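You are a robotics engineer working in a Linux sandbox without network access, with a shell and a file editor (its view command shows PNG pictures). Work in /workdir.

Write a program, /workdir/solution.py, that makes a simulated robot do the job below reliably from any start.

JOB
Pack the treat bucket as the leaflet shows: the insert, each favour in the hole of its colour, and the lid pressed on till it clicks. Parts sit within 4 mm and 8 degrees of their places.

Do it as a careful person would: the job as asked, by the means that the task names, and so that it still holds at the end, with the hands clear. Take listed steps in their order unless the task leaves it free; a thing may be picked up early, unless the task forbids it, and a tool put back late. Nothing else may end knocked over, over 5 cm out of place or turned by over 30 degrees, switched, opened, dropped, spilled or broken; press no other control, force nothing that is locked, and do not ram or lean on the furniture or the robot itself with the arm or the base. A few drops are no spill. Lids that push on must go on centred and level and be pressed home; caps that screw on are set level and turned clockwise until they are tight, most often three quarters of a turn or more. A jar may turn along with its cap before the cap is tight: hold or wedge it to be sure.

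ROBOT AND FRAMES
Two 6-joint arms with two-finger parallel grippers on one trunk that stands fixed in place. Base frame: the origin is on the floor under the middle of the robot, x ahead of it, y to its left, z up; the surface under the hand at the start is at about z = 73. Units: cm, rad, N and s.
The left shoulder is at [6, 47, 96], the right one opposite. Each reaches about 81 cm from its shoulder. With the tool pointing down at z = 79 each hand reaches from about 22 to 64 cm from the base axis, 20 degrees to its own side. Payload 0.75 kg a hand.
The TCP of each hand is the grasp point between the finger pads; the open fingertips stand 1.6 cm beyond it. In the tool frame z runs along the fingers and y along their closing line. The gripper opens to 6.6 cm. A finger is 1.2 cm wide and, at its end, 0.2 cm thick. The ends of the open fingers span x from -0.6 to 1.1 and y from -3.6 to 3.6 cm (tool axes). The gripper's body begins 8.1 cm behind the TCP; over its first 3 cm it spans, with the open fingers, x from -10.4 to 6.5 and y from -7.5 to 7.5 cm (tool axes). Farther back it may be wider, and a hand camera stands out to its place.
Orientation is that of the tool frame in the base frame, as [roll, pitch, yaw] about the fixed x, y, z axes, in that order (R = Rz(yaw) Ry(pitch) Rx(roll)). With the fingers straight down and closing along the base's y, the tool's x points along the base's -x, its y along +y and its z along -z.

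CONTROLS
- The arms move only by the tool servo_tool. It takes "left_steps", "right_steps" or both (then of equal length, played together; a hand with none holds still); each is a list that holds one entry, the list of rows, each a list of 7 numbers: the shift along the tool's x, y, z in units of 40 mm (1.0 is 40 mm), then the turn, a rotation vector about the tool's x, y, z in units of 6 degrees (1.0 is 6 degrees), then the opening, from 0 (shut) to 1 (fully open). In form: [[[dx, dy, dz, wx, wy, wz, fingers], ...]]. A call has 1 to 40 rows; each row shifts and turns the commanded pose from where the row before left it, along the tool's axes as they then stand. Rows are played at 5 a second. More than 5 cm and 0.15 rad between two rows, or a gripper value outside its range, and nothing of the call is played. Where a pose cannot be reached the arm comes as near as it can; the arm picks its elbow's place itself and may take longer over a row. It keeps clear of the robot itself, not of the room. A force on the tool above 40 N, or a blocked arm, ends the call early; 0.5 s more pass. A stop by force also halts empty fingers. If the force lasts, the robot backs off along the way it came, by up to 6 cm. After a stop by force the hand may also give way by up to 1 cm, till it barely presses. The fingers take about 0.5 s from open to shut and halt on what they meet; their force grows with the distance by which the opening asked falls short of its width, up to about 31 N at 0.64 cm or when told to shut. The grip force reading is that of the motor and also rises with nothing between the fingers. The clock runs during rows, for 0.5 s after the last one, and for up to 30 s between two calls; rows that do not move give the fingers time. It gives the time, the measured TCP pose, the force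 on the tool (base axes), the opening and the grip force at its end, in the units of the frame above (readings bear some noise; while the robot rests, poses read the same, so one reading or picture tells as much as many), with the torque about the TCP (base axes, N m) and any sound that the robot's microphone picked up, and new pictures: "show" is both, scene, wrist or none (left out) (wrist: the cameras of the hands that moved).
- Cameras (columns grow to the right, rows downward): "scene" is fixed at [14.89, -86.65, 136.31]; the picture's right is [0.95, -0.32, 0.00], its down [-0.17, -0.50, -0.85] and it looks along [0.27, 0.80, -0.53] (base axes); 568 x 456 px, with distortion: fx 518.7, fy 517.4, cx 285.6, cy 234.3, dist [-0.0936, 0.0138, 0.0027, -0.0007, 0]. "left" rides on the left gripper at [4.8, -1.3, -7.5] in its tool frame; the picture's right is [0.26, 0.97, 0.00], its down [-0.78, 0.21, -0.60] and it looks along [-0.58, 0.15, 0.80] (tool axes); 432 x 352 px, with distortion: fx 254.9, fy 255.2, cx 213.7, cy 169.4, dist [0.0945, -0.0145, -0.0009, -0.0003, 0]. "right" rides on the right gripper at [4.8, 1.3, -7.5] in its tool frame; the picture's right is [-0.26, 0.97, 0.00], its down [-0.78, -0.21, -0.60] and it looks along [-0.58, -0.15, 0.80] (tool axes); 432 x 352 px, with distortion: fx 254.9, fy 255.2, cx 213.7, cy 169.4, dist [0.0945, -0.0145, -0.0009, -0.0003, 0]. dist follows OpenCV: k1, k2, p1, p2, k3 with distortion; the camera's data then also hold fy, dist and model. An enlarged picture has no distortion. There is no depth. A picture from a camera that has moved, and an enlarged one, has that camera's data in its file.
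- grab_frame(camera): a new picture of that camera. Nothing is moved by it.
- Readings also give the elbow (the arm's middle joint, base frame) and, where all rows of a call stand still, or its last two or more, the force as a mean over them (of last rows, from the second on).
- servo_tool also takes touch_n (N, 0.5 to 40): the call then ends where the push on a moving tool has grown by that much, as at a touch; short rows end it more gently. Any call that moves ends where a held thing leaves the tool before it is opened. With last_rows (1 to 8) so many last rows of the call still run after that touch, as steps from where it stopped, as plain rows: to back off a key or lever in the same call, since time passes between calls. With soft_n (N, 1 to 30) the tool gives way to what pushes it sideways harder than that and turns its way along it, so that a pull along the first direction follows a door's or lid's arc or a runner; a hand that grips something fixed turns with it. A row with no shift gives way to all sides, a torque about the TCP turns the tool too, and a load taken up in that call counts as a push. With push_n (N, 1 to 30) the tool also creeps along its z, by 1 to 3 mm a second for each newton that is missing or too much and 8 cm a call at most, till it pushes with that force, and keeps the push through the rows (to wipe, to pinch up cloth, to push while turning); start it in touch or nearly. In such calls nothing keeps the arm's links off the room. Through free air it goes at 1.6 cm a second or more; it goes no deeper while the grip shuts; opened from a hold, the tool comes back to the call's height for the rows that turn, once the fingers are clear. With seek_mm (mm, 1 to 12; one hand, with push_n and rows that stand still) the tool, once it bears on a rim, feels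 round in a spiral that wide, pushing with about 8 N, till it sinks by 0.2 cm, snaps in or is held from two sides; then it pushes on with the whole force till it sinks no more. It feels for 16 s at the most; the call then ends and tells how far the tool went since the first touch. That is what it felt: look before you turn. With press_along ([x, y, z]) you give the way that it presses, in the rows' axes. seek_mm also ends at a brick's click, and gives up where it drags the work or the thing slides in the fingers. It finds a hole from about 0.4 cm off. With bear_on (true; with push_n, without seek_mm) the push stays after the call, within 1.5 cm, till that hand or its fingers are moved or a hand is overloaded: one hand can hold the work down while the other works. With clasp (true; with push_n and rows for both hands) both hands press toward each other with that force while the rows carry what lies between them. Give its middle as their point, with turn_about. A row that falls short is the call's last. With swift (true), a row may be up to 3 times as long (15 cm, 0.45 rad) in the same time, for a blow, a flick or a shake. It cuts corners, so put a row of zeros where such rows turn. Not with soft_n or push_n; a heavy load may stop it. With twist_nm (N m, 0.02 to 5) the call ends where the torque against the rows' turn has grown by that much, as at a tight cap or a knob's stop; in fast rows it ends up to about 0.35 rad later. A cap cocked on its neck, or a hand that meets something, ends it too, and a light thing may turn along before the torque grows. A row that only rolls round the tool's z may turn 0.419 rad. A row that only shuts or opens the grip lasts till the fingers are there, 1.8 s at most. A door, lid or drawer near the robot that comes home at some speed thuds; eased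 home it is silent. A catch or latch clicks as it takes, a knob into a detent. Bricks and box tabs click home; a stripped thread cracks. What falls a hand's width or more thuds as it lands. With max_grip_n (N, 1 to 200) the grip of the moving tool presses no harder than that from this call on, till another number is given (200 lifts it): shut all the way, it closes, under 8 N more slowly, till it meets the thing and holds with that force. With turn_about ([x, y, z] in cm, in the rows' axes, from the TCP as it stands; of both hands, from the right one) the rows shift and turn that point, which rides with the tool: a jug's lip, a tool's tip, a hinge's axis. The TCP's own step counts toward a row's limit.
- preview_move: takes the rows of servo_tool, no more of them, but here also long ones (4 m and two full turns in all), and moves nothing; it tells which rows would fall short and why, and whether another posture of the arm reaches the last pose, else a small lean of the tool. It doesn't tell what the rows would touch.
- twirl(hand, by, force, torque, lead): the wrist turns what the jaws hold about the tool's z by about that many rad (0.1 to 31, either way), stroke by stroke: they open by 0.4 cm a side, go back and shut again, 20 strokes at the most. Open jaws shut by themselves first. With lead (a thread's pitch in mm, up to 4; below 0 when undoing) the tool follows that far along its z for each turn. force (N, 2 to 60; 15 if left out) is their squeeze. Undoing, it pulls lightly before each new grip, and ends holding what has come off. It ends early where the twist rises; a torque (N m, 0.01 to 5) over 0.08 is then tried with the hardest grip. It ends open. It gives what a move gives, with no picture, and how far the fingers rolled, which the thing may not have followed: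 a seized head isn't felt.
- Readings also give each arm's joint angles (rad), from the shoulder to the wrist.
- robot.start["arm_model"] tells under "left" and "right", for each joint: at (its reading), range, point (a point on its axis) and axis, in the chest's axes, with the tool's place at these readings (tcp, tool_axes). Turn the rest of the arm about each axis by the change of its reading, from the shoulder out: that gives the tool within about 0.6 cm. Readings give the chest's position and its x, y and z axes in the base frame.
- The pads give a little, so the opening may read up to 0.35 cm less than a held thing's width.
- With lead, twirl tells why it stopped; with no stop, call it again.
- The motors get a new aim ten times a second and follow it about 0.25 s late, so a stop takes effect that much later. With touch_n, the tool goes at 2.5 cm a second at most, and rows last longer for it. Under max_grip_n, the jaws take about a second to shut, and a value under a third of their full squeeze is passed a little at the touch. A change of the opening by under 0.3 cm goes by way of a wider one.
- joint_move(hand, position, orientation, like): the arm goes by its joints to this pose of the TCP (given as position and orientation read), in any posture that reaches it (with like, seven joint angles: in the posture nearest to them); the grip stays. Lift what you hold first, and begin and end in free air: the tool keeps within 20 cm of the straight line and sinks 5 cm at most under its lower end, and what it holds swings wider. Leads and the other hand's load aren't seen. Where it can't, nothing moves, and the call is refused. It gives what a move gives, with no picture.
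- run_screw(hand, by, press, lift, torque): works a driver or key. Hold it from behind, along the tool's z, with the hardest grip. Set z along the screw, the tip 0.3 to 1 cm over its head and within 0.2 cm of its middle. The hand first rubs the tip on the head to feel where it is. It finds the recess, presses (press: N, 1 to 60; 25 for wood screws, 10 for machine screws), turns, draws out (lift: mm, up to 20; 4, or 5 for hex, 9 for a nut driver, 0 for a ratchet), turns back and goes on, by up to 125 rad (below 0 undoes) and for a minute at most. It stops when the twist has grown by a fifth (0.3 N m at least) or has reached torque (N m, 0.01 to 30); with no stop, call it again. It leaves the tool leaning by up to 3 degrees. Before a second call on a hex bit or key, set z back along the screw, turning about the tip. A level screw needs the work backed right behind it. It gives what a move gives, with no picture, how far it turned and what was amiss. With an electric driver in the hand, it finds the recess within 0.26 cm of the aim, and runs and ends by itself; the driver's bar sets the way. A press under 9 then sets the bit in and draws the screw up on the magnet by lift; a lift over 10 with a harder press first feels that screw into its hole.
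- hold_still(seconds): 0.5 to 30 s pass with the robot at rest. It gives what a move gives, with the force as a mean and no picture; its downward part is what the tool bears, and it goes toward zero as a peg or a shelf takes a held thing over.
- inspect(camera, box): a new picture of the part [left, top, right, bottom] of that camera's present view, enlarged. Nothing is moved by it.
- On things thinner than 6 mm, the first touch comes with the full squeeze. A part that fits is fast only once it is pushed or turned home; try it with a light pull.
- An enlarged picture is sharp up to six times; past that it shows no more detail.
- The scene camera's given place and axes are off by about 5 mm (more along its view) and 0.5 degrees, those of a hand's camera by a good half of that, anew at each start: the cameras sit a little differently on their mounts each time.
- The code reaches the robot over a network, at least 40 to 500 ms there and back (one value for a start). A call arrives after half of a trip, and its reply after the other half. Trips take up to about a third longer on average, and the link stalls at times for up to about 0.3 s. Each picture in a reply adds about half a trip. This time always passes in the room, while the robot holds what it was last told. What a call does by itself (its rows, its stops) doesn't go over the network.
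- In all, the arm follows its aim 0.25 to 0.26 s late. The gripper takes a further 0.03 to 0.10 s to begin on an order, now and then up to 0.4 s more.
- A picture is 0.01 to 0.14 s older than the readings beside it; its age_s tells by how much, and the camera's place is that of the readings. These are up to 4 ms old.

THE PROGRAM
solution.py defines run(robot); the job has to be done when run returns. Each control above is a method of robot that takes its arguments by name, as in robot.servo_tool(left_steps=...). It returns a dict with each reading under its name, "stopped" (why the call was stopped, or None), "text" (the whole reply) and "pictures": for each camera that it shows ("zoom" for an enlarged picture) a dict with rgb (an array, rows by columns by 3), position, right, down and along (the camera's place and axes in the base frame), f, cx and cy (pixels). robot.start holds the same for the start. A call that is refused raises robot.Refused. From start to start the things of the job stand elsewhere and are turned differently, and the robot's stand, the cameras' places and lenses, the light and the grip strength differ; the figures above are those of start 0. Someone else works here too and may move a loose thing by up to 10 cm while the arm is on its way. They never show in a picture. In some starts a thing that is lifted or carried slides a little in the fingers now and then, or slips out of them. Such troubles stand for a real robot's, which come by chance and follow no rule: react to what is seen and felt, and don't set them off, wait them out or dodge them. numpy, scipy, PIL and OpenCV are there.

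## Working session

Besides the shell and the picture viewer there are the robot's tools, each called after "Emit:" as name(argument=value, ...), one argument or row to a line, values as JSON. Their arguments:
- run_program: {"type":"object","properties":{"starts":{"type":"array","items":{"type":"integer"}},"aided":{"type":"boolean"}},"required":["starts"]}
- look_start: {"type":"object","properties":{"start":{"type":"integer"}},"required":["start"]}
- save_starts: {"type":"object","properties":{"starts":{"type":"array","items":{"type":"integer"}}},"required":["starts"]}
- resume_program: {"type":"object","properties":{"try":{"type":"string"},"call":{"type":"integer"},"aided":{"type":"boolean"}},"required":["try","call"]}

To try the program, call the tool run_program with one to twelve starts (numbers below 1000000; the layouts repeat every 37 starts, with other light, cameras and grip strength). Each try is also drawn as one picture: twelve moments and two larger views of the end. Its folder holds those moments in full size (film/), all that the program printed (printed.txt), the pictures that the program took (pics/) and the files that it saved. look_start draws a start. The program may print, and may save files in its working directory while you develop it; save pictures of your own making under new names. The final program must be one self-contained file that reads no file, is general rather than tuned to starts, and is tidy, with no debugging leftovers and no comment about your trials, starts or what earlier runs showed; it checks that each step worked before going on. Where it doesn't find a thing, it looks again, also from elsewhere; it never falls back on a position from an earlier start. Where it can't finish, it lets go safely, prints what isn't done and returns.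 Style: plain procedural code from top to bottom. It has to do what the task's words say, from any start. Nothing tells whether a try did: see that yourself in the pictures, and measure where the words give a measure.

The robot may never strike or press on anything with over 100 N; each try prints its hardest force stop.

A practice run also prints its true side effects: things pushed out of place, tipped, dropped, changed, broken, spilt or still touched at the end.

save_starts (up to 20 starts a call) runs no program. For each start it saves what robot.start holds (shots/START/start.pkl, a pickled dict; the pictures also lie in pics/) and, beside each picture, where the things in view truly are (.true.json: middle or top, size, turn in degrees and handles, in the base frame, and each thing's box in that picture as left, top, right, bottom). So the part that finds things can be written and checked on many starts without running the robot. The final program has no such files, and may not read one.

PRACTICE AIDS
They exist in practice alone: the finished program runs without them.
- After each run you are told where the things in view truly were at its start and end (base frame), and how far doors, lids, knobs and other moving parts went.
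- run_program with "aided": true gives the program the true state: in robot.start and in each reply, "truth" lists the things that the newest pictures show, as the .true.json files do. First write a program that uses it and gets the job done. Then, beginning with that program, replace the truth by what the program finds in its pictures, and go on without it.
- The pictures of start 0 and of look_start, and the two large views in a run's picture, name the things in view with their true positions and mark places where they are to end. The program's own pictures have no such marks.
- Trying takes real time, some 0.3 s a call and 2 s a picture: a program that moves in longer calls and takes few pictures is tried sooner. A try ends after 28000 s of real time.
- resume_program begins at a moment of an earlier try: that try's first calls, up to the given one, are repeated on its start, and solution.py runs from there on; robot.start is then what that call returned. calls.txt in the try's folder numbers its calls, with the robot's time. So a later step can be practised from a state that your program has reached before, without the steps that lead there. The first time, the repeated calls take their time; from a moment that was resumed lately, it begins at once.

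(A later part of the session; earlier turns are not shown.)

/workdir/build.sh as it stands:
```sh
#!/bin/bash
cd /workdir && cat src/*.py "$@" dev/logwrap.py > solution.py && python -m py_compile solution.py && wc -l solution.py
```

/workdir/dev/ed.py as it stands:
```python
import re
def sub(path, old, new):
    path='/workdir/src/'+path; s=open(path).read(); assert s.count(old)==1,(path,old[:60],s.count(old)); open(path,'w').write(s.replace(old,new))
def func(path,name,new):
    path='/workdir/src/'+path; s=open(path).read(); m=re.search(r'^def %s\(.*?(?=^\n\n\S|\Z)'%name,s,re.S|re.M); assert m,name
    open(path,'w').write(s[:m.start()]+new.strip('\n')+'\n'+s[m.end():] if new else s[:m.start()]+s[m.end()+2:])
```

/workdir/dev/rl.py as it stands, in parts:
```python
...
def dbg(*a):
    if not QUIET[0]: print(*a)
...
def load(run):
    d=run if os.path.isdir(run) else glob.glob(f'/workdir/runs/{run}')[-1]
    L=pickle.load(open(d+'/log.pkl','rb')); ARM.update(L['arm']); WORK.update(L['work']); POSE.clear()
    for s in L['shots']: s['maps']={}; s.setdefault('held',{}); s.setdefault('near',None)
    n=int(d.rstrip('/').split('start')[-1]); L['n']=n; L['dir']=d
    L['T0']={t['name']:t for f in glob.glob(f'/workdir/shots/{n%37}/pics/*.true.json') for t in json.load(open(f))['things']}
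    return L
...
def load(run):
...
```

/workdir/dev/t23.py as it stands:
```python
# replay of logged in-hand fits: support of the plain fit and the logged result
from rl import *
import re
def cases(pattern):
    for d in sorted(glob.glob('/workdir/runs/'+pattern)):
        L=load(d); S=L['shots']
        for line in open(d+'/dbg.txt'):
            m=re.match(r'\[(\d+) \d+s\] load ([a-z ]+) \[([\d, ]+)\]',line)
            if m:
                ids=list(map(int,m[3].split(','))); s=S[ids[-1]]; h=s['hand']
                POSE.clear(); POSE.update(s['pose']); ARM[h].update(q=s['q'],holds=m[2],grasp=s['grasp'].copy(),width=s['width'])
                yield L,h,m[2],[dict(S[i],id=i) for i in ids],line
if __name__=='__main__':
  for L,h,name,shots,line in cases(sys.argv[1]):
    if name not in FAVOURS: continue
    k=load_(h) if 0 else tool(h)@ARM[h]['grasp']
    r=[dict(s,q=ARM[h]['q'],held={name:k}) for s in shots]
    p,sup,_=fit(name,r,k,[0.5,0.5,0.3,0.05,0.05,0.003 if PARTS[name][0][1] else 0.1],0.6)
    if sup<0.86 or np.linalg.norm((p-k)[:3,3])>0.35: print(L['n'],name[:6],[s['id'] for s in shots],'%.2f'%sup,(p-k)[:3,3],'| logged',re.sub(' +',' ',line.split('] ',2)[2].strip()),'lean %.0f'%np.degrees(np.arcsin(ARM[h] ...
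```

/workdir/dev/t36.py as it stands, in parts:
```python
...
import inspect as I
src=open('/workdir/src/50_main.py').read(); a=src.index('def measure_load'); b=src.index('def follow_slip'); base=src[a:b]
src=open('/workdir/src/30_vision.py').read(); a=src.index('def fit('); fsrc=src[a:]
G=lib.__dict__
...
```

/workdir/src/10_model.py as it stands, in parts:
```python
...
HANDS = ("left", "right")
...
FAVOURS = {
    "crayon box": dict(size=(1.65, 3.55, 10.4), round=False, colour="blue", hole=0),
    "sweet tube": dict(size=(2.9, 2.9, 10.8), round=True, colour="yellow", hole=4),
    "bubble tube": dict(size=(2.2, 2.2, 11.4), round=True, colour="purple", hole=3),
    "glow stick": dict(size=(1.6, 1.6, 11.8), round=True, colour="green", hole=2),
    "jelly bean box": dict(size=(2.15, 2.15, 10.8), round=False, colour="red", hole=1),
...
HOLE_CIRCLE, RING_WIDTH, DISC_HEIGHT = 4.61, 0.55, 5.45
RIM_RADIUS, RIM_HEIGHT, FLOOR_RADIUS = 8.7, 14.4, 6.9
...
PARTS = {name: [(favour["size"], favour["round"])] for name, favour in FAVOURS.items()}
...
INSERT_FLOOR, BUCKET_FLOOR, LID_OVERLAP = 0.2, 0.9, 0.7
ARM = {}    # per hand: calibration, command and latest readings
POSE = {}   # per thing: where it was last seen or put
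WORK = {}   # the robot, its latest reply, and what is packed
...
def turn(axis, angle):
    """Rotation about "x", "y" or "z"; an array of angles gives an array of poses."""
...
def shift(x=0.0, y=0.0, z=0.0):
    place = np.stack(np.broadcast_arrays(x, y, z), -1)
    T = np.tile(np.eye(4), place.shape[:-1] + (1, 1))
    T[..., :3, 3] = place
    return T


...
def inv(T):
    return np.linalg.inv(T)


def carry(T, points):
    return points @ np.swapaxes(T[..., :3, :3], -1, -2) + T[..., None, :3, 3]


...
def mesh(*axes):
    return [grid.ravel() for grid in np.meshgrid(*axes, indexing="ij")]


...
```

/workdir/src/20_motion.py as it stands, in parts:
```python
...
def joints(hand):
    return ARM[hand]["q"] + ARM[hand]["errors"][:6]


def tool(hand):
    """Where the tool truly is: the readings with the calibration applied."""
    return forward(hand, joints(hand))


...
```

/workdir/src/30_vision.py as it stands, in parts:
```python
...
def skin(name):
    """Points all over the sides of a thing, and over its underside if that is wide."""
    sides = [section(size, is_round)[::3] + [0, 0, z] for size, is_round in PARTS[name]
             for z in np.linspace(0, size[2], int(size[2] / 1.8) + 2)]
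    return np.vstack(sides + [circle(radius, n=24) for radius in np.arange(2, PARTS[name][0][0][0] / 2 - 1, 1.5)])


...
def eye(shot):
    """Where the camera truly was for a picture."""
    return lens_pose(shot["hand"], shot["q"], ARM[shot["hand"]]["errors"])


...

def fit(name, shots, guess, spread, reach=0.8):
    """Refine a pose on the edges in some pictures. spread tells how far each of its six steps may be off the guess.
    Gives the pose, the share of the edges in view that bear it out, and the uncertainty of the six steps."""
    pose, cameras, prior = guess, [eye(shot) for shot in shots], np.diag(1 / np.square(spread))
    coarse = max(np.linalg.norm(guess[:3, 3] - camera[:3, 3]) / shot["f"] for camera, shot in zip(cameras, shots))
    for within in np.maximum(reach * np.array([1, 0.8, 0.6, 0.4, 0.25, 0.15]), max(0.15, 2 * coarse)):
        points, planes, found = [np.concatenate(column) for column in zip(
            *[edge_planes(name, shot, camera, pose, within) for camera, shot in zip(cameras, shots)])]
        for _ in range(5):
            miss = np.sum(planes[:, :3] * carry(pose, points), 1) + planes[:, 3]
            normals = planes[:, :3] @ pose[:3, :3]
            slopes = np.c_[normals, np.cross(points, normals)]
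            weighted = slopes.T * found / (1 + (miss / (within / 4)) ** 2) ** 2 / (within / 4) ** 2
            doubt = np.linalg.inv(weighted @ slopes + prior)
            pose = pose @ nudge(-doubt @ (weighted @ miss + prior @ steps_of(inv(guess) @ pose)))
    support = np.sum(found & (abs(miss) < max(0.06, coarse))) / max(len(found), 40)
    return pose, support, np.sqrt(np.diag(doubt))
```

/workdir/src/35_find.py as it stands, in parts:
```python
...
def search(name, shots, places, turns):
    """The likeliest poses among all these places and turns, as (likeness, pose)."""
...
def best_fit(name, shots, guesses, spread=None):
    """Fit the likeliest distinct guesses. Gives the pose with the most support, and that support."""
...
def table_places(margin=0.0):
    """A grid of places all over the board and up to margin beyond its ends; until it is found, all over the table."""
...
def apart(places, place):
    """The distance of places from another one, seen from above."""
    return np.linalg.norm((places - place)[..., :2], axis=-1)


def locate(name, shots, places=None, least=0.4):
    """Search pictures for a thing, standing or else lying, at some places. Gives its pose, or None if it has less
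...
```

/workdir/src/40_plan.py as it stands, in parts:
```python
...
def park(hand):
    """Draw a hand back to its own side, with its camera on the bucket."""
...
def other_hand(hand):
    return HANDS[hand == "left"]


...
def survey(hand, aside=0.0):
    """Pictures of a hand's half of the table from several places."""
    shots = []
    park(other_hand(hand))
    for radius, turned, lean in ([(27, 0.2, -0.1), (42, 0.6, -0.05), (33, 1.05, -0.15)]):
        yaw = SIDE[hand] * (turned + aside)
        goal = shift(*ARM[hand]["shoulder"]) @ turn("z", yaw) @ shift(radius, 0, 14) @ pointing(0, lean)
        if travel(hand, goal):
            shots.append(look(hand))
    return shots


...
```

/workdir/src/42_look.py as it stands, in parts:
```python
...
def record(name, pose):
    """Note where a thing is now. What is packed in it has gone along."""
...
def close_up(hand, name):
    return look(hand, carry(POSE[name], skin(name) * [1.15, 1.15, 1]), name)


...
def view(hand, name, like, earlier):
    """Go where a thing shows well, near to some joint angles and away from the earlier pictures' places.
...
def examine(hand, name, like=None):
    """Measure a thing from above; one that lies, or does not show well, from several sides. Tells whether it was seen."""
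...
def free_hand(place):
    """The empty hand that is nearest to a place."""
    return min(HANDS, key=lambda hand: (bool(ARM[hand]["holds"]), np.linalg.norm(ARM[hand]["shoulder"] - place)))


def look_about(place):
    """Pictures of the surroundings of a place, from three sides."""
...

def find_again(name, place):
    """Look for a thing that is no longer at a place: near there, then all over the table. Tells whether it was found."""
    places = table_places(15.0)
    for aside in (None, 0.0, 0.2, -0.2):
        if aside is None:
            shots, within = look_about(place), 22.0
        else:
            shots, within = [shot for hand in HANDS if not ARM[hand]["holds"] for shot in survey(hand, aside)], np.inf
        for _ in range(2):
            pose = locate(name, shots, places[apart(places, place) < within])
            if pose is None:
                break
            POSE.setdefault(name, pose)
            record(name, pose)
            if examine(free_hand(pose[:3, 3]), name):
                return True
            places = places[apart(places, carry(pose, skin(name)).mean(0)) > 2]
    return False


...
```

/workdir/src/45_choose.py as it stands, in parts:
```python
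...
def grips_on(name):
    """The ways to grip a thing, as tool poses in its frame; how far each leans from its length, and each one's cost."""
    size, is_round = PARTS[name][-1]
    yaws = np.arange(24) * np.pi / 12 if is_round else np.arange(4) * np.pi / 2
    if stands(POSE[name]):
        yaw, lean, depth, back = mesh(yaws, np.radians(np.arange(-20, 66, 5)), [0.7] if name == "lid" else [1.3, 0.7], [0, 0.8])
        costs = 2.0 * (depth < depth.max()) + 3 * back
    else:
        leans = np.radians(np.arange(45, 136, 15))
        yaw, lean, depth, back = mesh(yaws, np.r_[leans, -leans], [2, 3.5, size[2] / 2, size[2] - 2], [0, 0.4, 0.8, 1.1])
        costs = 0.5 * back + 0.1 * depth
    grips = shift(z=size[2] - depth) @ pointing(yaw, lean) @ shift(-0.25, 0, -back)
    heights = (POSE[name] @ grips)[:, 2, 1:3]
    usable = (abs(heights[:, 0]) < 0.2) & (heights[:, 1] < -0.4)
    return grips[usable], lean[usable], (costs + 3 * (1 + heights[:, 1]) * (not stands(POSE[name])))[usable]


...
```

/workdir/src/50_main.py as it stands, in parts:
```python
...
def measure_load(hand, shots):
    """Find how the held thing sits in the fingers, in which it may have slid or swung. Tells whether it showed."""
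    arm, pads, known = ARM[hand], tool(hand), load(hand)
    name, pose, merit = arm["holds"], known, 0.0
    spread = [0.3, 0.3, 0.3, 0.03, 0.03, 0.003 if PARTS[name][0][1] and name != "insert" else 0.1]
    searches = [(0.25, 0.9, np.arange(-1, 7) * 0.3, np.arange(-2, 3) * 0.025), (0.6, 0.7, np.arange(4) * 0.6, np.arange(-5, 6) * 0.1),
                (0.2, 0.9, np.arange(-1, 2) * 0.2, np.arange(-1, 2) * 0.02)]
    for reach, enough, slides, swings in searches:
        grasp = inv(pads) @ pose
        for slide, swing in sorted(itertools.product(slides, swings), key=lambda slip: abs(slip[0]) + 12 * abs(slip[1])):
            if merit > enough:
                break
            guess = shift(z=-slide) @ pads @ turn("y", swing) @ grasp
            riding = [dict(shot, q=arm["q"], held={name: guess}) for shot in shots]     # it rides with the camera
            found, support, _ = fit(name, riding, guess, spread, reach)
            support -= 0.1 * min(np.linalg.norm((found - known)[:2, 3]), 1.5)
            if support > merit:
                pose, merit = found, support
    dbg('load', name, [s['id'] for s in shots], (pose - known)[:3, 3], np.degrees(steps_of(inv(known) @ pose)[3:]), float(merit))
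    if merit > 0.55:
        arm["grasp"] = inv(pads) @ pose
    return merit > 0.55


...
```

```bash
cd /workdir/dev; cat > e1.py <<'E'
from ed import *
sub('30_vision.py','''def fit(name, shots, guess, spread, reach=0.8):
    """Refine a pose on the edges in some pictures. spread tells how far each of its six steps may be off the guess.
    Gives the pose, the share of the edges in view that bear it out, and the uncertainty of the six steps."""''',
'''def fit(name, shots, guess, spread, reach=0.8, credit=0.0):
    """Refine a pose on the edges in some pictures. spread tells how far each of its six steps may be off the guess.
    Gives the pose; its support, the share of the edges in view that bear it out, in which one that is found a little
    off counts as credit; and the uncertainty of the six steps."""''')
sub('30_vision.py','np.sum(found & (abs(miss) < max(0.06, coarse))) / max(len(found), 40)','np.sum(found * np.where(abs(miss) < max(0.06, coarse), 1, credit)) / max(len(found), 40)')
sub('50_main.py','''    searches = [(0.25, 0.9, np.arange(-1, 7) * 0.3, np.arange(-2, 3) * 0.025), (0.6, 0.7, np.arange(4) * 0.6, np.arange(-5, 6) * 0.1),
                (0.2, 0.9, np.arange(-1, 2) * 0.2, np.arange(-1, 2) * 0.02)]''',
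'''    searches = [(0.25, 0.94, np.arange(-1, 7) * 0.3, np.arange(-2, 3) * 0.025),
                (0.6, 0.8, np.arange(5) * 0.6, np.arange(-5, 6) * 0.1),
                (0.2, 0.94, np.arange(-1, 2) * 0.2, np.arange(-1, 2) * 0.02)]''')
sub('50_main.py','fit(name, riding, guess, spread, reach)','fit(name, riding, guess, spread, reach, 0.5)')
sub('50_main.py','''    if merit > 0.55:
        arm["grasp"] = inv(pads) @ pose
    return merit > 0.55''','''    if merit > 0.6:
        arm["grasp"] = inv(pads) @ pose
    return merit > 0.6''')
sub('42_look.py','in ([(27, 0.2, -0.1), (42, 0.6, -0.05), (33, 1.05, -0.15)]):','in ((27, 0.2, -0.1), (42, 0.6, -0.05), (33, 1.05, -0.15)):')
E
python e1.py; export OMP_NUM_THREADS=1; cat > t38.py <<'E'
# new in-hand fit against the logged one
from t23 import *
import time
ms=[];ts=[]
for L,h,name,shots,line in cases(sys.argv[1]):
    k=tool(h)@ARM[h]['grasp']; got=[]
    lib.dbg=lambda *a: got.append(a); t=time.process_time(); measure_load(h,shots); ts.append(time.process_time()-t)
    m=re.search(r'\] \[([^\]]+)\] \[[^\]]+\] (\S+)$',line.strip()); old=np.array(m[1].split(),float); new=got[-1][3]; ms.append(got[-1][-1])
    if abs(old-new).max()>0.15 or ms[-1]<0.75: print(L['n'],name[:5],[s['id'] for s in shots],old,m[2],new,'%.2f'%ms[-1],flush=True)
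print(np.percentile(ms,[0,5,25,50]),np.percentile(ts,[50,90,100]))
E
(timeout 570 python t38.py '019_*' > ../out/t36a.txt 2>&1 &) ; timeout 570 python t38.py '018_*' > ../out/t36b.txt 2>&1; sleep 5; cat ../out/t36a.txt ../out/t36b.txt | cut -c1-190
```

```text
39 crayo [65] [-0.12  0.21  0.04] 0.79 [ 0.07 -0.05  0.05] 0.86
39 jelly [144, 145] [-0.19 -0.14 -0.54] 0.85 [-0.16 -0.03 -0.04] 0.91
39 jelly [153, 154] [ 0.01  0.01 -0.02] 0.87 [0.13 0.13 0.51] 0.89
39 jelly [162, 163] [0.01 0.   0.  ] 0.86 [0.14 0.13 0.52] 0.88
39 jelly [171, 172] [ 0.01 -0.01 -0.04] 0.85 [0.12 0.13 0.52] 0.89
39 lid [193] [-0.17 -0.09  0.12] 0.75 [-0.17 -0.09  0.12] 0.75
45 glow  [137, 138] [0.09 0.01 0.04] 0.91 [ 0.04  0.02 -0.23] 0.98
46 bubbl [96] [ 0.07 -0.48  0.11] 0.88 [-0.13 -0.2   0.1 ] 0.93
54 bubbl [80, 81] [-0.08  0.05 -0.15] 0.83 [-0.08  0.07 -0.47] 0.88
54 glow  [104] [-0.03 -0.01  0.7 ] 0.83 [-0.06 -0.03  0.06] 0.90
58 jelly [129, 130] [-0.02 -0.13 -0.22] 0.83 [ 0.05 -0.16  0.02] 0.89
58 jelly [138, 139] [-0.23 -0.11 -0.49] 0.84 [-0.11 -0.14  0.02] 0.91
58 jelly [147, 148] [-0.02  0.01 -0.07] 0.85 [ 0.11 -0.04  0.51] 0.90
65 bubbl [100] [-0.2  -0.36 -1.28] 0.87 [ 0.05 -0.06 -1.33] 0.92
65 jelly [140] [-0.11 -0.02 -1.31] 0.79 [-0.07 -0.17 -1.43] 0.83
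[0.75 0.83 0.9  0.94] [0.14 1.79 3.67]
26 crayo [54] [ 0.05  0.11 -1.32] 0.79 [ 0.17 -0.14 -0.19] 0.90
26 crayo [60] [ 0.04  0.05 -0.84] 0.85 [ 0.05 -0.14 -0.73] 0.87
29 crayo [54] [-0.09 -0.04  0.05] 0.86 [-0.06  0.06  0.56] 0.93
30 bubbl [90] [ 0.05 -0.06  0.02] 0.72 [-0.17 -0.09 -0.26] 0.81
30 lid [144] [-0.12  0.01  0.13] 0.74 [-0.12  0.01  0.13] 0.74
32 jelly [133] [ 0.12 -0.07 -0.62] 0.81 [-0.01 -0.02 -0.19] 0.87
34 glow  [124] [-0.13  0.06  0.08] 0.86 [ 0.08  0.07 -0.08] 0.90
64 glow  [138] [-0.11 -0.15  0.05] 0.84 [ 0.02  0.04 -0.1 ] 0.89
68 inser [39] [ 2.91 -0.63  0.49] 0.77 [ 3.11 -0.64  0.65] 0.84
68 lid [204] [-0.02 -0.07 -0.05] 0.75 [-0.02 -0.07 -0.05] 0.75
[0.74 0.81 0.89 0.94] [0.74 1.81 3.82]Traceback (most recent call last):
  File "/workdir/dev/e1.py", line 21, in <module>
    sub('42_look.py','in ([(27, 0.2, -0.1), (42, 0.6, -0.05), (33, 1.05, -0.15)]):','in ((27, 0.2, -0.1), (42, 0.6, -0.05), (33, 1.05, -0.15)):')
    ~~~^^^^^^^^^^^^^^^^^^^^^^^^^^^^^^^^^^^^^^^^^^^^^^^^^^^^^^^^^^^^^^^^^^^^^^^^^^^^^^^^^^^^^^^^^^^^^^^^^^^^^^^^^^^^^^^^^^^^^^^^^^^^^^^^^^^^^^^^^^
  File "/workdir/dev/ed.py", line 3, in sub
    path='/workdir/src/'+path; s=open(path).read(); assert s.count(old)==1,(path,old[:60],s.count(old)); open(path,'w').write(s.replace(old,new))
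                                                           ^^^^^^^^^^^^^^^
AssertionError: ('/workdir/src/42_look.py', 'in ([(27, 0.2, -0.1), (42, 0.6, -0.05), (33, 1.05, -0.15)]):', 0)
```

```bash
cd /workdir/dev; grep -n "^def " ../src/40_plan.py ../src/42_look.py | grep "survey\|views_of\|record"; grep -ln "27, 0.2, -0.1" ../src/*; sed -i 's/in (\[(27, 0.2, -0.1), (42, 0.6, -0.05), (33, 1.05, -0.15)\]):/in ((27, 0.2, -0.1), (42, 0.6, -0.05), (33, 1.05, -0.15)):/' ../src/*.py; grep -n "27, 0.2" ../src/*; cat mkres.py; cat res.py | cut -c1-200 | tail -15
```

```text
../src/40_plan.py:131:def survey(hand, aside=0.0):
../src/40_plan.py:143:def views_of(hand, points, distances, count=1500):
../src/42_look.py:10:def record(name, pose):
../src/40_plan.py
../src/40_plan.py:135:    for radius, turned, lean in ((27, 0.2, -0.1), (42, 0.6, -0.05), (33, 1.05, -0.15)):
# mkres.py RUN CALL 'packed,names' 'code' : dev/res.py, which restores the state at that call and runs the code
from rl import *
import base64,zlib
L=load(sys.argv[1]); call=int(sys.argv[2]); S=L['shots']
s=[x for x in S if x['call']<=call][-1]; st={}
for h in HANDS:
    a=dict(ARM[h]); a['lens']={k:(v.shape if k=='rgb' else v) for k,v in a['lens'].items() if k in('rgb','f','cx','cy')}
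    m=[x for x in S if x['call']<=call and x['hand']==h][-1]
    a.update(holds=m['holds'],grasp=m['grasp'],opening=[k[h+'_steps'][0][-1][6]*6.6 for n,k,r in L['calls'][:call] if h+'_steps' in k][-1]); st[h]=a
pose={k:v for k,v in s['pose'].items() if k not in [st[h]['holds'] for h in HANDS]}
blob=base64.b64encode(zlib.compress(pickle.dumps((st,pose)))).decode()
open('/workdir/dev/res.py','w').write('''
import base64, zlib, pickle
def run(robot):
    st, pose = pickle.loads(zlib.decompress(base64.b64decode(%r)))
    ARM.update(st); POSE.update(pose)
    WORK.update(robot=robot, packed=%r, clicked=False, dice=np.random.default_rng(0))
    for h in HANDS:
        ARM[h]['lens']['rgb'] = np.zeros(ARM[h]['lens']['rgb'], np.uint8)
        ARM[h].update(command=read_pose(robot.start, h), adrift=True)
    note(robot.start)
%s
'''%(blob,[n for n in sys.argv[3].split(',') if n],'\n'.join('    '+l for l in sys.argv[4].split('\n'))))
print({h:st[h]['holds'] for h in HANDS},list(pose))
def run(robot):
    st, pose = pickle.loads(zlib.decompress(base64.b64decode('eJyVl3lYU8caxgNIMMCDiEhBQYIiUJegaFFoYaIoW9jKoohsSUhIBJKQEHZkEdkMiBIWFxQRkKUCImptlaGoVwTZlE1FFIKyE1yLIHoPxN7e57lKc+ePnHOeeSfzm++b7z1zYhZl2i
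    ARM.update(st); POSE.update(pose)
    WORK.update(robot=robot, packed=['insert', 'crayon box', 'sweet tube', 'bubble tube', 'glow stick', 'jelly bean box'], clicked=False, dice=np.random.default_rng(0))
    for h in HANDS:
        ARM[h]['lens']['rgb'] = np.zeros(ARM[h]['lens']['rgb'], np.uint8)
        ARM[h].update(command=read_pose(robot.start, h), adrift=True)
    note(robot.start)
    hand = next(h for h in HANDS if ARM[h]["holds"]); arm = ARM[hand]; place = load(hand)
    arm["command"] = chain(hand, arm["q"] + lag(hand, 0, arm["q"]))
    for options in (dict(push_n=20), dict(push_n=26, seek_mm=6)):
        play(hand, [arm["command"]] * 8 if 0 else [read_pose(WORK["reply"], hand)] * 0 + [arm["command"]] * 8, press_along=(-tool(hand)[2, :3]).tolist(), **options)
        arm.update(command=read_pose(WORK["reply"], hand), adrift=True)
        print(options, off(hand, place)[:3].round(2), np.degrees(off(hand, place)[3:]).round(1), WORK["reply"].get("heard"), WORK["reply"]["stopped"], [l for l in WORK["reply"]["text"].split("\n") if 
    let_go(hand)
```

```bash
cd /workdir/dev; cat > e2.py <<'E'
from ed import *
func('42_look.py','find_again','''
def confirm(name, pose):
    """Take a closer look at a thing where it seems to be. Tells whether it is there."""
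    POSE.setdefault(name, pose)
    record(name, pose)
    return examine(free_hand(pose[:3, 3]), name)


def find_on_table(name, shots, places):
    """Search pictures for a thing, and again if a closer look rules a place out. Tells whether it was found."""
    for _ in range(2):
        pose = locate(name, shots, places)
        if pose is None:
            break
        if confirm(name, pose):
            return True
        places = places[apart(places, carry(pose, skin(name)).mean(0)) > 2]
    return False


def find_in_bucket(name):
    """Look for a favour that has fallen into the bucket, or the lid on top of it. Tells whether it was found."""
    if not WORK["packed"] or name not in ("lid", *FAVOURS):
        return False
    hand, shots = free_hand(POSE["bucket"][:3, 3]), []
    park(other_hand(hand))
    for _ in range(2):
        if view(hand, "insert", joints(hand), shots):
            shots.append(close_up(hand, "bucket"))
    across, heights, turns = np.arange(-6, 6.1, 0.6), [RIM_HEIGHT], [np.eye(4)]
    if name in FAVOURS:
        yaw, lean = mesh(np.arange(24) * np.pi / 12, np.arange(1, 7) * np.pi / 12)
        heights = BUCKET_FLOOR + DISC_HEIGHT + np.arange(0.2, 6, 1.1)
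        turns = np.vstack([turns, turn("z", yaw) @ turn("y", lean)]) @ shift(z=-PARTS[name][0][0][2] / 2)
    places = POSE["bucket"][:3, 3] + np.transpose(mesh(across, across, heights))
    pose, support = best_fit(name, shots, search(name, shots, places, turns), [1, 1, 1, 0.15, 0.15, 0.3])
    dbg('in bucket', name, [s['id'] for s in shots], None if pose is None else (pose[:3, 3], pose[:3, 2]), float(support))
    return support > 0.4 and confirm(name, pose)


def find_again(name, place):
    """Look for a thing that is no longer at a place: near there, in the bucket, then all over the table.
    Tells whether it was found."""
    places = table_places(15.0)
    if find_on_table(name, look_about(place), places[apart(places, place) < 22]) or find_in_bucket(name):
        return True
    for aside in (0.0, 0.2, -0.2):
        shots = [shot for hand in HANDS if not ARM[hand]["holds"] for shot in survey(hand, aside)]
        if find_on_table(name, shots, places):
            return True
    return False
''')
sub('45_choose.py','''        leans = np.radians(np.arange(45, 136, 15))
        yaw, lean, depth, back = mesh(yaws, np.r_[leans, -leans], [2, 3.5, size[2] / 2, size[2] - 2], [0, 0.4, 0.8, 1.1])
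''','''        depths = [2, 3.5, size[2] / 2, size[2] - 2]
        yaw, lean, depth, back = mesh(yaws, np.radians(np.arange(-135, 136, 15)), depths, [0, 0.4, 0.8, 1.1])
''')
E
python e2.py
cat > drop.py <<'E'


# ======== test hook: lets things go on purpose ========
_DROPS = {}
_play0, _set_up0 = play, set_up
def set_up(robot):
    global _RNG
    _set_up0(robot)
    _RNG = np.random.default_rng(int(abs(sum(robot.start['left_position']) + 7 * sum(robot.start['right_position'])) * 100) + 1)
    a, b = _RNG.choice(list(FAVOURS)[1:], 2, replace=False)
    _DROPS.update({str(a): 'over', str(b): 'transit', 'lid': str(_RNG.choice(['over', 'transit']))})
    if _RNG.random() < 0.35: _DROPS['insert'] = str(_RNG.choice(['over', 'transit']))
    dbg('INJECT PLAN', _DROPS)
def play(hand, poses, openings=None, **options):
    arm = ARM[hand]; name = arm['holds']
    if name in _DROPS and openings is None and not options:
        over = apart(load(hand)[:3, 3], POSE['bucket'][:3, 3]) < 7.5
        i = None
        if _DROPS[name] == 'transit' and len(poses) > 14 and not over: i = int(_RNG.uniform(0.25, 0.6) * len(poses))
        if _DROPS[name] == 'over' and over and _RNG.random() < 0.45: i = 0
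        if i is not None:
            dbg('INJECT', name, _DROPS.pop(name), i, len(poses), load(hand)[:3, 3])
            poses = list(poses[:i + 1]) + [poses[i]] * 4 + list(poses[i + 1:])
            openings = [0.0] * len(poses); openings[i:i + 3] = [arm['width'] + 0.7] * 3
    return _play0(hand, poses, openings, **options)
E
cd ..; ./build.sh dev/drop.py; python - <<'E'
import sys; sys.path.insert(0,'/workdir/dev')
from rl import *
import time
L=load('019_start39'); s=L['shots'][146]; POSE.update(s['pose']); name='jelly bean box'
across, heights, turns = np.arange(-6, 6.1, 0.6), [RIM_HEIGHT], [np.eye(4)]
yaw, lean = mesh(np.arange(24) * np.pi / 12, np.arange(1, 7) * np.pi / 12)
heights = BUCKET_FLOOR + DISC_HEIGHT + np.arange(0.2, 6, 1.1)
turns = np.vstack([turns, turn("z", yaw) @ turn("y", lean)]) @ shift(z=-PARTS[name][0][0][2] / 2)
places = POSE["bucket"][:3, 3] + np.transpose(mesh(across, across, heights))
t=time.time(); r=best_fit(name,[s,s],search(name,[s,s],places,turns),[1, 1, 1, 0.15, 0.15, 0.3]); print(r, time.time()-t, s['held'])
E
```

```text
1615 solution.py
(array([[ -0.18,  -0.98,  -0.01,  41.54],
       [  0.96,  -0.18,   0.19, -26.45],
       [ -0.19,   0.02,   0.98,  78.86],
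       [  0.  ,   0.  ,   0.  ,   1.  ]]), np.float64(0.7849462365591398)) 2.540466547012329 {'jelly bean box': array([[ -0.98,   0.2 ,   0.  ,  41.57],
       [ -0.2 ,  -0.98,   0.02, -23.63],
       [  0.01,   0.02,   1.  ,  90.79],
       [  0.  ,   0.  ,   0.  ,   1.  ]])}
```

Emit:
run_program(
  starts=[1,3,5,6,8,11,14,17,20,28,31,36],
  aided=true,
)

```text
start 1: the program ran to its end; ended at 950 s after 665 calls; force stops 0; side effects: none; picture: runs/020_start1/film.png
truly, at the start (base frame, cm): treat bucket middle [39.1, -12.0, 81.1], turned -86.0 degrees; card insert middle [36.6, 11.8, 79.9], turned -1.0 degrees; bubble tube middle [51.0, 3.0, 79.8], turned -87.0 degrees; sweet tube middle [58.0, 22.6, 79.3], turned 11.0 degrees; crayon box middle [58.4, 28.6, 79.1], turned -8.0 degrees; jelly bean box middle [50.7, 8.8, 79.5], turned -87.0 degrees; glow stick middle [50.1, 20.4, 80.0], turned -87.0 degrees; bucket lid middle [42.1, -36.3, 75.8], turned -87.0 degrees; favour holder middle [50.4, 14.8, 74.5], turned -87.0 degrees; bucket kit board middle [49.3, -12.4, 73.4], turned -87.0 degrees
truly, at the end (base frame, cm): treat bucket middle [39.2, -11.9, 81.1], turned -86.0 degrees; card insert middle [39.1, -11.8, 80.8], turned -15.0 degrees; bubble tube middle [40.8, -16.0, 80.7], turned -51.0 degrees; sweet tube middle [43.8, -11.5, 80.4], turned 104.0 degrees; crayon box middle [40.3, -7.4, 80.2], turned 165.0 degrees; jelly bean box middle [35.4, -9.3, 80.4], turned 146.0 degrees; glow stick middle [35.5, -14.8, 80.9], turned -149.0 degrees; bucket lid middle [39.2, -11.9, 89.4], turned -65.0 degrees; winding peg middle [46.5, 57.8, 76.1], turned -90.0 degrees; winding peg middle [46.5, 62.2, 76.1], turned -90.0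 degrees; winding peg middle [51.0, 57.8, 76.1], turned -90.0 degrees; winding peg middle [51.0, 62.2, 76.1], turned -90.0 degrees; spool spindle middle [55.5, 57.8, 79.0], turned -90.0 degrees; crank handle middle [55.5, 62.2, 77.3], turned -90.0 degrees

start 3: the program ran to its end; ended at 1108 s after 712 calls; force stops 0; side effects: none; picture: runs/020_start3/film.png
truly, at the start (base frame, cm): treat bucket middle [43.7, -9.4, 81.1], turned -90.0 degrees; card insert middle [37.1, 12.1, 79.9], turned -173.0 degrees; bubble tube middle [54.1, 6.0, 79.8], turned -90.0 degrees; sweet tube middle [43.6, 29.7, 79.3], turned 78.0 degrees; crayon box middle [63.0, 17.9, 79.1], turned -142.0 degrees; jelly bean box middle [54.1, 11.8, 79.5], turned -90.0 degrees; glow stick middle [54.1, 23.4, 80.0], turned -90.0 degrees; bucket lid middle [41.3, -33.7, 75.8], turned 178.0 degrees; favour holder middle [54.1, 17.8, 74.5], turned -90.0 degrees; bucket kit board middle [51.7, -9.4, 73.4], turned -90.0 degrees; leaflet middle [70.1, -9.3, 87.2], turned -90.0 degrees
truly, at the end (base frame, cm): treat bucket middle [43.8, -9.2, 81.1], turned -89.0 degrees; card insert middle [43.8, -9.2, 80.8], turned 122.0 degrees; bubble tube middle [45.5, -5.0, 80.7], turned 82.0 degrees; sweet tube middle [40.2, -6.2, 80.4], turned -53.0 degrees; crayon box middle [39.8, -11.6, 80.2], turned 122.0 degrees; jelly bean box middle [44.8, -13.6, 80.4], turned -77.0 degrees; glow stick middle [48.4, -9.5, 80.9], turned 129.0 degrees; bucket lid middle [43.8, -9.2, 89.4], turned -152.0 degrees; ball of twine middle [37.2, -58.9, 76.6], turned -74.0 degrees; cauldron shade middle [52.5, -57.5, 74.6], turned -90.0 degrees; winding peg middle [51.5, 62.8, 76.1],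 turned -90.0 degrees; pumpkin shade middle [51.5, -64.8, 74.9], turned -70.0 degrees; winding peg middle [51.5, 67.2, 76.1], turned -90.0 degrees; winding peg middle [56.0, 62.8, 76.1], turned -90.0 degrees

start 5: the program ran to its end; ended at 1185 s after 657 calls; force stops 1, the hardest at 40 N; side effects: none; picture: runs/020_start5/film.png
truly, at the start (base frame, cm): treat bucket middle [39.0, -14.5, 81.1], turned -90.0 degrees; card insert middle [34.5, 7.0, 79.9], turned -65.0 degrees; bubble tube middle [49.5, 0.8, 79.8], turned -90.0 degrees; sweet tube middle [58.7, 21.6, 79.3], turned -80.0 degrees; crayon box middle [31.4, 19.8, 79.1], turned -12.0 degrees; jelly bean box middle [49.5, 6.6, 79.5], turned -90.0 degrees; glow stick middle [49.5, 18.2, 80.0], turned -90.0 degrees; bucket lid middle [34.4, -36.1, 75.8], turned 16.0 degrees; favour holder middle [49.5, 12.6, 74.5], turned -90.0 degrees; bucket kit board middle [47.0, -14.5, 73.4], turned -90.0 degrees
truly, at the end (base frame, cm): treat bucket middle [39.4, -14.5, 81.1], turned -90.0 degrees; card insert middle [39.5, -14.5, 80.8], turned -74.0 degrees; bubble tube middle [36.6, -18.0, 80.7], turned -129.0 degrees; sweet tube middle [42.1, -18.3, 80.4], turned -47.0 degrees; crayon box middle [44.0, -13.2, 80.2], turned 106.0 degrees; jelly bean box middle [39.6, -9.9, 80.4], turned -2.0 degrees; glow stick middle [35.1, -12.9, 80.9], turned 159.0 degrees; bucket lid middle [39.4, -14.5, 89.4], turned 46.0 degrees; winding peg middle [46.5, 57.8, 76.1], turned -90.0 degrees; winding peg middle [46.5, 62.2, 76.1], turned -90.0 degrees; winding peg middle [51.0, 57.8, 76.1], turned -90.0 degrees; winding peg middle [51.0, 62.2, 76.1], turned -90.0 degrees; spool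 spindle middle [55.5, 57.8, 79.0], turned -90.0 degrees; crank handle middle [55.5, 62.2, 77.3], turned -90.0 degrees

start 6: the program ran to its end; ended at 959 s after 620 calls; force stops 0; side effects: none; picture: runs/020_start6/film.png
truly, at the start (base frame, cm): treat bucket middle [44.0, -19.5, 81.1], turned -90.0 degrees; card insert middle [39.5, 2.0, 79.9], turned -65.0 degrees; bubble tube middle [54.5, -4.2, 79.8], turned -90.0 degrees; sweet tube middle [63.3, 10.0, 79.3], turned -102.0 degrees; crayon box middle [45.5, 19.6, 79.1], turned 63.0 degrees; jelly bean box middle [54.5, 1.6, 79.5], turned -90.0 degrees; glow stick middle [54.5, 13.2, 80.0], turned -90.0 degrees; bucket lid middle [40.0, -46.7, 75.8], turned 0.0 degrees; bucket kit board middle [52.0, -19.5, 73.4], turned -90.0 degrees; leaflet middle [70.4, -19.5, 87.2], turned -90.0 degrees; favour holder middle [54.5, 7.6, 74.5], turned -90.0 degrees
truly, at the end (base frame, cm): treat bucket middle [44.0, -19.5, 81.1], turned -90.0 degrees; card insert middle [44.1, -19.6, 80.8], turned -135.0 degrees; bubble tube middle [52.1, -17.4, 75.0], turned 30.0 degrees; sweet tube middle [41.9, -23.7, 80.4], turned -128.0 degrees; crayon box middle [47.3, -22.8, 80.2], turned 45.0 degrees; jelly bean box middle [48.2, -17.4, 80.4], turned 117.0 degrees; glow stick middle [43.3, -14.9, 80.9], turned 100.0 degrees; bucket lid middle [40.0, -46.7, 75.8], turned 0.0 degrees; winding peg middle [51.5, 52.8, 76.1], turned -90.0 degrees; winding peg middle [51.5, 57.2, 76.1], turned -90.0 degrees; ball of twine middle [40.7, -70.7, 76.6], turned -109.0 degrees
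Not packed: bubble tube, lid

start 8: the program ran to its end; ended at 1356 s after 794 calls; force stops 0; side effects: none; picture: runs/020_start8/film.png
truly, at the start (base frame, cm): treat bucket middle [35.0, -15.3, 81.1], turned -18.0 degrees; card insert middle [32.1, 16.9, 79.9], turned 160.0 degrees; bubble tube middle [49.5, 0.8, 79.8], turned -90.0 degrees; sweet tube middle [58.9, 35.3, 74.5], turned -7.0 degrees; crayon box middle [57.4, 10.9, 79.1], turned -114.0 degrees; jelly bean box middle [49.5, 6.6, 79.5], turned -90.0 degrees; glow stick middle [49.5, 18.2, 80.0], turned -90.0 degrees; bucket lid middle [42.6, -40.5, 75.8], turned -175.0 degrees; bucket kit board middle [47.0, -14.5, 73.4], turned -90.0 degrees; favour holder middle [49.5, 12.6, 74.5], turned -90.0 degrees; leaflet middle [65.4, -14.5, 87.2], turned -90.0 degrees
truly, at the end (base frame, cm): treat bucket middle [35.5, -14.5, 81.1], turned -18.0 degrees; card insert middle [35.6, -14.4, 80.8], turned 135.0 degrees; bubble tube middle [36.3, -9.8, 80.7], turned -111.0 degrees; sweet tube middle [31.5, -12.3, 80.4], turned 99.0 degrees; crayon box middle [32.3, -17.8, 80.2], turned 135.0 degrees; jelly bean box middle [32.1, -2.9, 79.3], turned -137.0 degrees; glow stick middle [40.1, -13.7, 80.9], turned 12.0 degrees; bucket lid middle [28.0, -28.4, 82.2], turned -177.0 degrees; winding peg middle [46.5, 57.8, 76.1], turned -90.0 degrees; ball of twine middle [32.1, -65.0, 76.6], turned -106.0 degrees; winding peg middle [46.5, 62.2, 76.1], turned -90.0 degrees; winding peg middle [51.0, 57.8, 76.1], turned -90.0 degrees; winding peg middle [51.0, 62.2, 76.1], turned -90.0 degrees; cauldron shade middle [47.5, -62.5, 74.6], turned -90.0 degrees; spool spindle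 middle [55.5, 57.8, 79.0], turned -90.0 degrees; crank handle middle [55.5, 62.2, 77.3], turned -90.0 degrees
Not packed: lid

start 11: the program ran to its end; ended at 4894 s after 3256 calls; force stops 0; side effects: none; picture: runs/020_start11/film.png
truly, at the start (base frame, cm): treat bucket middle [41.2, -13.4, 81.1], turned -88.0 degrees; card insert middle [34.7, 10.4, 79.9], turned 144.0 degrees; bubble tube middle [51.3, 2.2, 79.8], turned -88.0 degrees; sweet tube middle [58.6, 12.9, 79.3], turned 85.0 degrees; crayon box middle [54.0, -4.6, 79.1], turned 44.0 degrees; jelly bean box middle [51.1, 8.0, 79.5], turned -88.0 degrees; glow stick middle [50.7, 19.6, 80.0], turned -88.0 degrees; bucket lid middle [41.1, -43.4, 75.8], turned 30.0 degrees; favour holder middle [50.9, 14.0, 74.5], turned -88.0 degrees; bucket kit board middle [49.2, -13.2, 73.4], turned -88.0 degrees
truly, at the end (base frame, cm): treat bucket middle [35.8, -16.5, 81.1], turned -150.0 degrees; card insert middle [35.7, -16.4, 80.8], turned 48.0 degrees; bubble tube middle [52.4, -19.7, 79.6], turned -163.0 degrees; sweet tube middle [35.0, -13.7, 81.7], turned 131.0 degrees; crayon box middle [32.4, -13.3, 80.1], turned -132.0 degrees; jelly bean box middle [32.9, -2.2, 79.3], turned -120.0 degrees; glow stick middle [36.8, -20.9, 80.9], turned -76.0 degrees; bucket lid middle [41.1, -43.4, 75.8], turned 30.0 degrees; ball of twine middle [36.4, -65.3, 76.6], turned -99.0 degrees; winding peg middle [46.5, 57.8, 76.1], turned -90.0 degrees; winding peg middle [46.5, 62.2, 76.1], turned -90.0 degrees; winding peg middle [51.0, 57.8, 76.1], turned -90.0 degrees; winding peg middle [51.0, 62.2, 76.1], turned -90.0 degrees; spool spindle middle [55.5, 57.8, 79.0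], turned -90.0 degrees; crank handle middle [55.5, 62.2, 77.3], turned -90.0 degrees
Not packed: sweet tube, bubble tube, jelly bean box, lid

start 14: the program ran to its end; ended at 1239 s after 842 calls; force stops 0; side effects: none; picture: runs/020_start14/film.png
truly, at the start (base frame, cm): treat bucket middle [42.8, -22.7, 81.1], turned 88.0 degrees; card insert middle [37.1, -1.9, 79.9], turned 67.0 degrees; bubble tube middle [54.5, -4.2, 79.8], turned -90.0 degrees; sweet tube middle [60.7, 21.0, 79.3], turned -24.0 degrees; crayon box middle [49.8, 31.4, 74.8], turned 0.0 degrees; jelly bean box middle [54.5, 1.6, 79.5], turned -90.0 degrees; glow stick middle [54.5, 13.2, 80.0], turned -90.0 degrees; bucket lid middle [45.0, -45.7, 75.8], turned 94.0 degrees; bucket kit board middle [52.0, -19.5, 73.4], turned -90.0 degrees; winding peg middle [56.0, 57.2, 76.1], turned -90.0 degrees; winding peg middle [56.0, 52.8, 76.1], turned -90.0 degrees; favour holder middle [54.5, 7.7, 74.5], turned -90.0 degrees; crank handle middle [60.5, 57.2, 77.3], turned -90.0 degrees; leaflet middle [70.4, -19.5, 87.2], turned -90.0 degrees
truly, at the end (base frame, cm): treat bucket middle [43.0, -22.7, 81.1], turned 89.0 degrees; card insert middle [42.9, -22.7, 80.8], turned -149.0 degrees; bubble tube middle [38.8, -20.9, 80.7], turned -161.0 degrees; sweet tube middle [39.8, -26.2, 80.4], turned 31.0 degrees; crayon box middle [45.3, -26.8, 80.2], turned 31.0 degrees; jelly bean box middle [47.4, -21.7, 80.4], turned -168.0 degrees; glow stick middle [43.4, -18.1, 80.9], turned 84.0 degrees; bucket lid middle [43.0, -22.7, 89.4], turned 125.0 degrees; winding peg middle [56.0, 57.2, 76.1], turned -90.0 degrees; crank handle middle [60.5, 57.2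, 77.3], turned -90.0 degrees

start 17: the program ran to its end; ended at 1224 s after 669 calls; force stops 0; side effects: none; picture: runs/020_start17/film.png
truly, at the start (base frame, cm): treat bucket middle [37.9, -4.4, 81.1], turned 159.0 degrees; card insert middle [36.4, 19.6, 79.9], turned -7.0 degrees; bubble tube middle [53.5, 12.1, 79.8], turned -90.0 degrees; sweet tube middle [48.4, 34.7, 79.3], turned 79.0 degrees; crayon box middle [42.1, 37.4, 79.1], turned -12.0 degrees; jelly bean box middle [53.5, 17.9, 79.5], turned -90.0 degrees; glow stick middle [53.6, 29.5, 80.0], turned -90.0 degrees; bucket lid middle [36.3, -26.9, 75.8], turned -90.0 degrees; bucket kit board middle [51.0, -3.1, 73.4], turned -90.0 degrees; favour holder middle [53.6, 24.0, 74.5], turned -90.0 degrees
truly, at the end (base frame, cm): treat bucket middle [38.1, -4.5, 81.1], turned 159.0 degrees; card insert middle [38.1, -4.6, 80.8], turned 120.0 degrees; bubble tube middle [52.6, 10.8, 80.8], turned -95.0 degrees; sweet tube middle [34.8, -1.4, 80.4], turned 34.0 degrees; crayon box middle [34.1, -6.8, 80.2], turned 120.0 degrees; jelly bean box middle [39.0, -9.2, 80.4], turned -168.0 degrees; glow stick middle [42.6, -5.2, 80.9], turned 144.0 degrees; bucket lid middle [38.1, -4.5, 89.4], turned -55.0 degrees

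start 20: the program ran to its end; ended at 1574 s after 909 calls; force stops 1, the hardest at 40 N; side effects: none; picture: runs/020_start20/film.png
truly, at the start (base frame, cm): treat bucket middle [41.9, -12.2, 81.1], turned -89.0 degrees; card insert middle [32.8, 14.1, 79.9], turned -94.0 degrees; bubble tube middle [52.1, 3.3, 79.8], turned -89.0 degrees; sweet tube middle [43.7, 2.6, 79.3], turned -73.0 degrees; crayon box middle [45.3, 28.3, 79.1], turned 37.0 degrees; jelly bean box middle [51.9, 9.1, 79.5], turned -89.0 degrees; glow stick middle [51.7, 20.7, 80.0], turned -89.0 degrees; bucket lid middle [35.7, -42.0, 75.8], turned 179.0 degrees; favour holder middle [51.8, 15.2, 74.5], turned -89.0 degrees; bucket kit board middle [49.9, -12.0, 73.4], turned -89.0 degrees; leaflet middle [68.2, -11.6, 87.2], turned -89.0 degrees
truly, at the end (base frame, cm): treat bucket middle [42.2, -11.9, 81.1], turned -88.0 degrees; card insert middle [42.2, -11.9, 80.8], turned 77.0 degrees; bubble tube middle [46.5, -10.1, 80.7], turned 54.0 degrees; sweet tube middle [41.9, -7.2, 80.4], turned 151.0 degrees; crayon box middle [37.8, -10.7, 80.2], turned 77.0 degrees; jelly bean box middle [39.9, -15.8, 80.4], turned -121.0 degrees; glow stick middle [45.1, -15.3, 80.9], turned -132.0 degrees; bucket lid middle [42.2, -11.9, 89.4], turned -150.0 degrees; ball of twine middle [29.4, -63.7, 76.6], turned -67.0 degrees; winding peg middle [46.5, 57.8, 76.1], turned -90.0 degrees; winding peg middle [46.5, 62.2, 76.1], turned -90.0 degrees; winding peg middle [51.0, 57.8, 76.1], turned -90.0 degrees; cauldron shade middle [47.5, -62.5, 74.6], turned -90.0 degrees; winding peg middle [51.0, 62.2, 76.1], turned -90.0 degrees; spool spindle middle [55.5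, 57.8, 79.0], turned -90.0 degrees; crank handle middle [55.5, 62.2, 77.3], turned -90.0 degrees

start 28: the program ran to its end; ended at 812 s after 567 calls; force stops 1, the hardest at 40 N; side effects: none; picture: runs/020_start28/film.png
truly, at the start (base frame, cm): treat bucket middle [34.2, -13.3, 81.1], turned -82.0 degrees; card insert middle [34.9, 22.7, 79.9], turned -116.0 degrees; bubble tube middle [51.3, 1.8, 79.8], turned -89.0 degrees; sweet tube middle [30.6, 1.6, 79.3], turned -139.0 degrees; crayon box middle [37.3, 4.3, 79.1], turned 165.0 degrees; jelly bean box middle [51.1, 7.6, 79.5], turned -89.0 degrees; glow stick middle [50.9, 19.2, 80.0], turned -89.0 degrees; bucket lid middle [44.0, -43.3, 75.8], turned 89.0 degrees; favour holder middle [51.0, 13.6, 74.5], turned -89.0 degrees; bucket kit board middle [49.1, -13.6, 73.4], turned -89.0 degrees; leaflet middle [67.5, -13.2, 87.2], turned -89.0 degrees
truly, at the end (base frame, cm): treat bucket middle [34.2, -13.4, 81.1], turned -82.0 degrees; card insert middle [34.3, -13.3, 80.8], turned -45.0 degrees; bubble tube middle [33.6, -17.8, 80.7], turned -77.0 degrees; sweet tube middle [31.7, -11.1, 81.7], turned -39.0 degrees; crayon box middle [37.6, -10.1, 80.2], turned 135.0 degrees; jelly bean box middle [30.3, -7.8, 87.7], turned 40.0 degrees; glow stick middle [35.6, -14.9, 81.1], turned 108.0 degrees; bucket lid middle [44.0, -43.3, 75.8], turned 89.0 degrees; ball of twine middle [29.1, -66.0, 76.6], turned -116.0 degrees; winding peg middle [46.5, 57.8, 76.1], turned -90.0 degrees; cauldron shade middle [47.5, -62.5, 74.6], turned -90.0 degrees; spool spindle middle [55.5, 57.8, 79.0], turned -90.0 degrees; crank handle middle [55.5, 62.2, 77.3], turned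 -90.0 degrees
Not packed: sweet tube, glow stick, lid

start 31: the program ran to its end; ended at 863 s after 533 calls; force stops 0; side effects: none; picture: runs/020_start31/film.png
truly, at the start (base frame, cm): treat bucket middle [41.6, -13.5, 81.1], turned -11.0 degrees; card insert middle [38.1, 16.1, 79.9], turned 126.0 degrees; bubble tube middle [54.3, 1.3, 79.8], turned -90.0 degrees; sweet tube middle [36.3, 1.0, 79.3], turned -85.0 degrees; crayon box middle [59.3, 28.9, 79.1], turned -117.0 degrees; jelly bean box middle [54.3, 7.1, 79.5], turned -90.0 degrees; glow stick middle [54.3, 18.7, 80.0], turned -90.0 degrees; bucket lid middle [42.7, -45.9, 75.8], turned -16.0 degrees; favour holder middle [54.3, 13.1, 74.5], turned -90.0 degrees; bucket kit board middle [51.8, -14.0, 73.4], turned -90.0 degrees
truly, at the end (base frame, cm): treat bucket middle [41.7, -13.5, 81.1], turned -11.0 degrees; card insert middle [41.7, -13.5, 80.8], turned -165.0 degrees; bubble tube middle [38.1, -10.5, 80.7], turned 141.0 degrees; sweet tube middle [37.9, -15.9, 80.4], turned -114.0 degrees; crayon box middle [42.8, -17.9, 80.2], turned -166.0 degrees; jelly bean box middle [60.1, 8.2, 75.8], turned -77.0 degrees; glow stick middle [43.4, -9.1, 80.9], turned 69.0 degrees; bucket lid middle [42.7, -45.9, 75.8], turned -16.0 degrees; ball of twine middle [39.0, -65.8, 76.6], turned -82.0 degrees; winding peg middle [51.5, 57.8, 76.1], turned -90.0 degrees; winding peg middle [51.5, 62.2, 76.1], turned -90.0 degrees; winding peg middle [56.0, 57.8, 76.1], turned -90.0 degrees; winding peg middle [56.0, 62.2, 76.1], turned -90.0 degrees
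Not packed: jelly bean box, lid

start 36: the program ran to its end; ended at 2110 s after 1340 calls; force stops 7, the hardest at 44 N; side effects: none; picture: runs/020_start36/film.png
truly, at the start (base frame, cm): treat bucket middle [47.2, -11.4, 81.1], turned -89.0 degrees; card insert middle [41.1, 9.5, 79.9], turned 180.0 degrees; bubble tube middle [57.6, 3.9, 79.8], turned -89.0 degrees; sweet tube middle [60.6, -3.2, 79.3], turned -94.0 degrees; crayon box middle [41.2, 22.7, 79.1], turned -150.0 degrees; jelly bean box middle [57.6, 9.7, 79.5], turned -89.0 degrees; glow stick middle [57.5, 21.3, 80.0], turned -89.0 degrees; bucket lid middle [49.0, -40.9, 75.8], turned -18.0 degrees; bucket kit board middle [55.2, -11.4, 73.4], turned -89.0 degrees; leaflet middle [73.6, -11.2, 87.2], turned -89.0 degrees
truly, at the end (base frame, cm): treat bucket middle [50.4, -11.0, 81.1], turned -71.0 degrees; card insert middle [50.3, -11.1, 80.8], turned 109.0 degrees; bubble tube middle [52.8, -7.3, 80.7], turned 52.0 degrees; sweet tube middle [47.5, -7.4, 80.4], turned -177.0 degrees; crayon box middle [46.1, -12.7, 80.2], turned 109.0 degrees; jelly bean box middle [50.4, -15.8, 80.4], turned -88.0 degrees; glow stick middle [54.5, -11.1, 81.5], turned -3.0 degrees; bucket lid middle [50.4, -11.0, 89.4], turned 23.0 degrees; ball of twine middle [38.1, -61.5, 76.6], turned -109.0 degrees; cauldron shade middle [52.5, -62.5, 74.6], turned -90.0 degrees
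```

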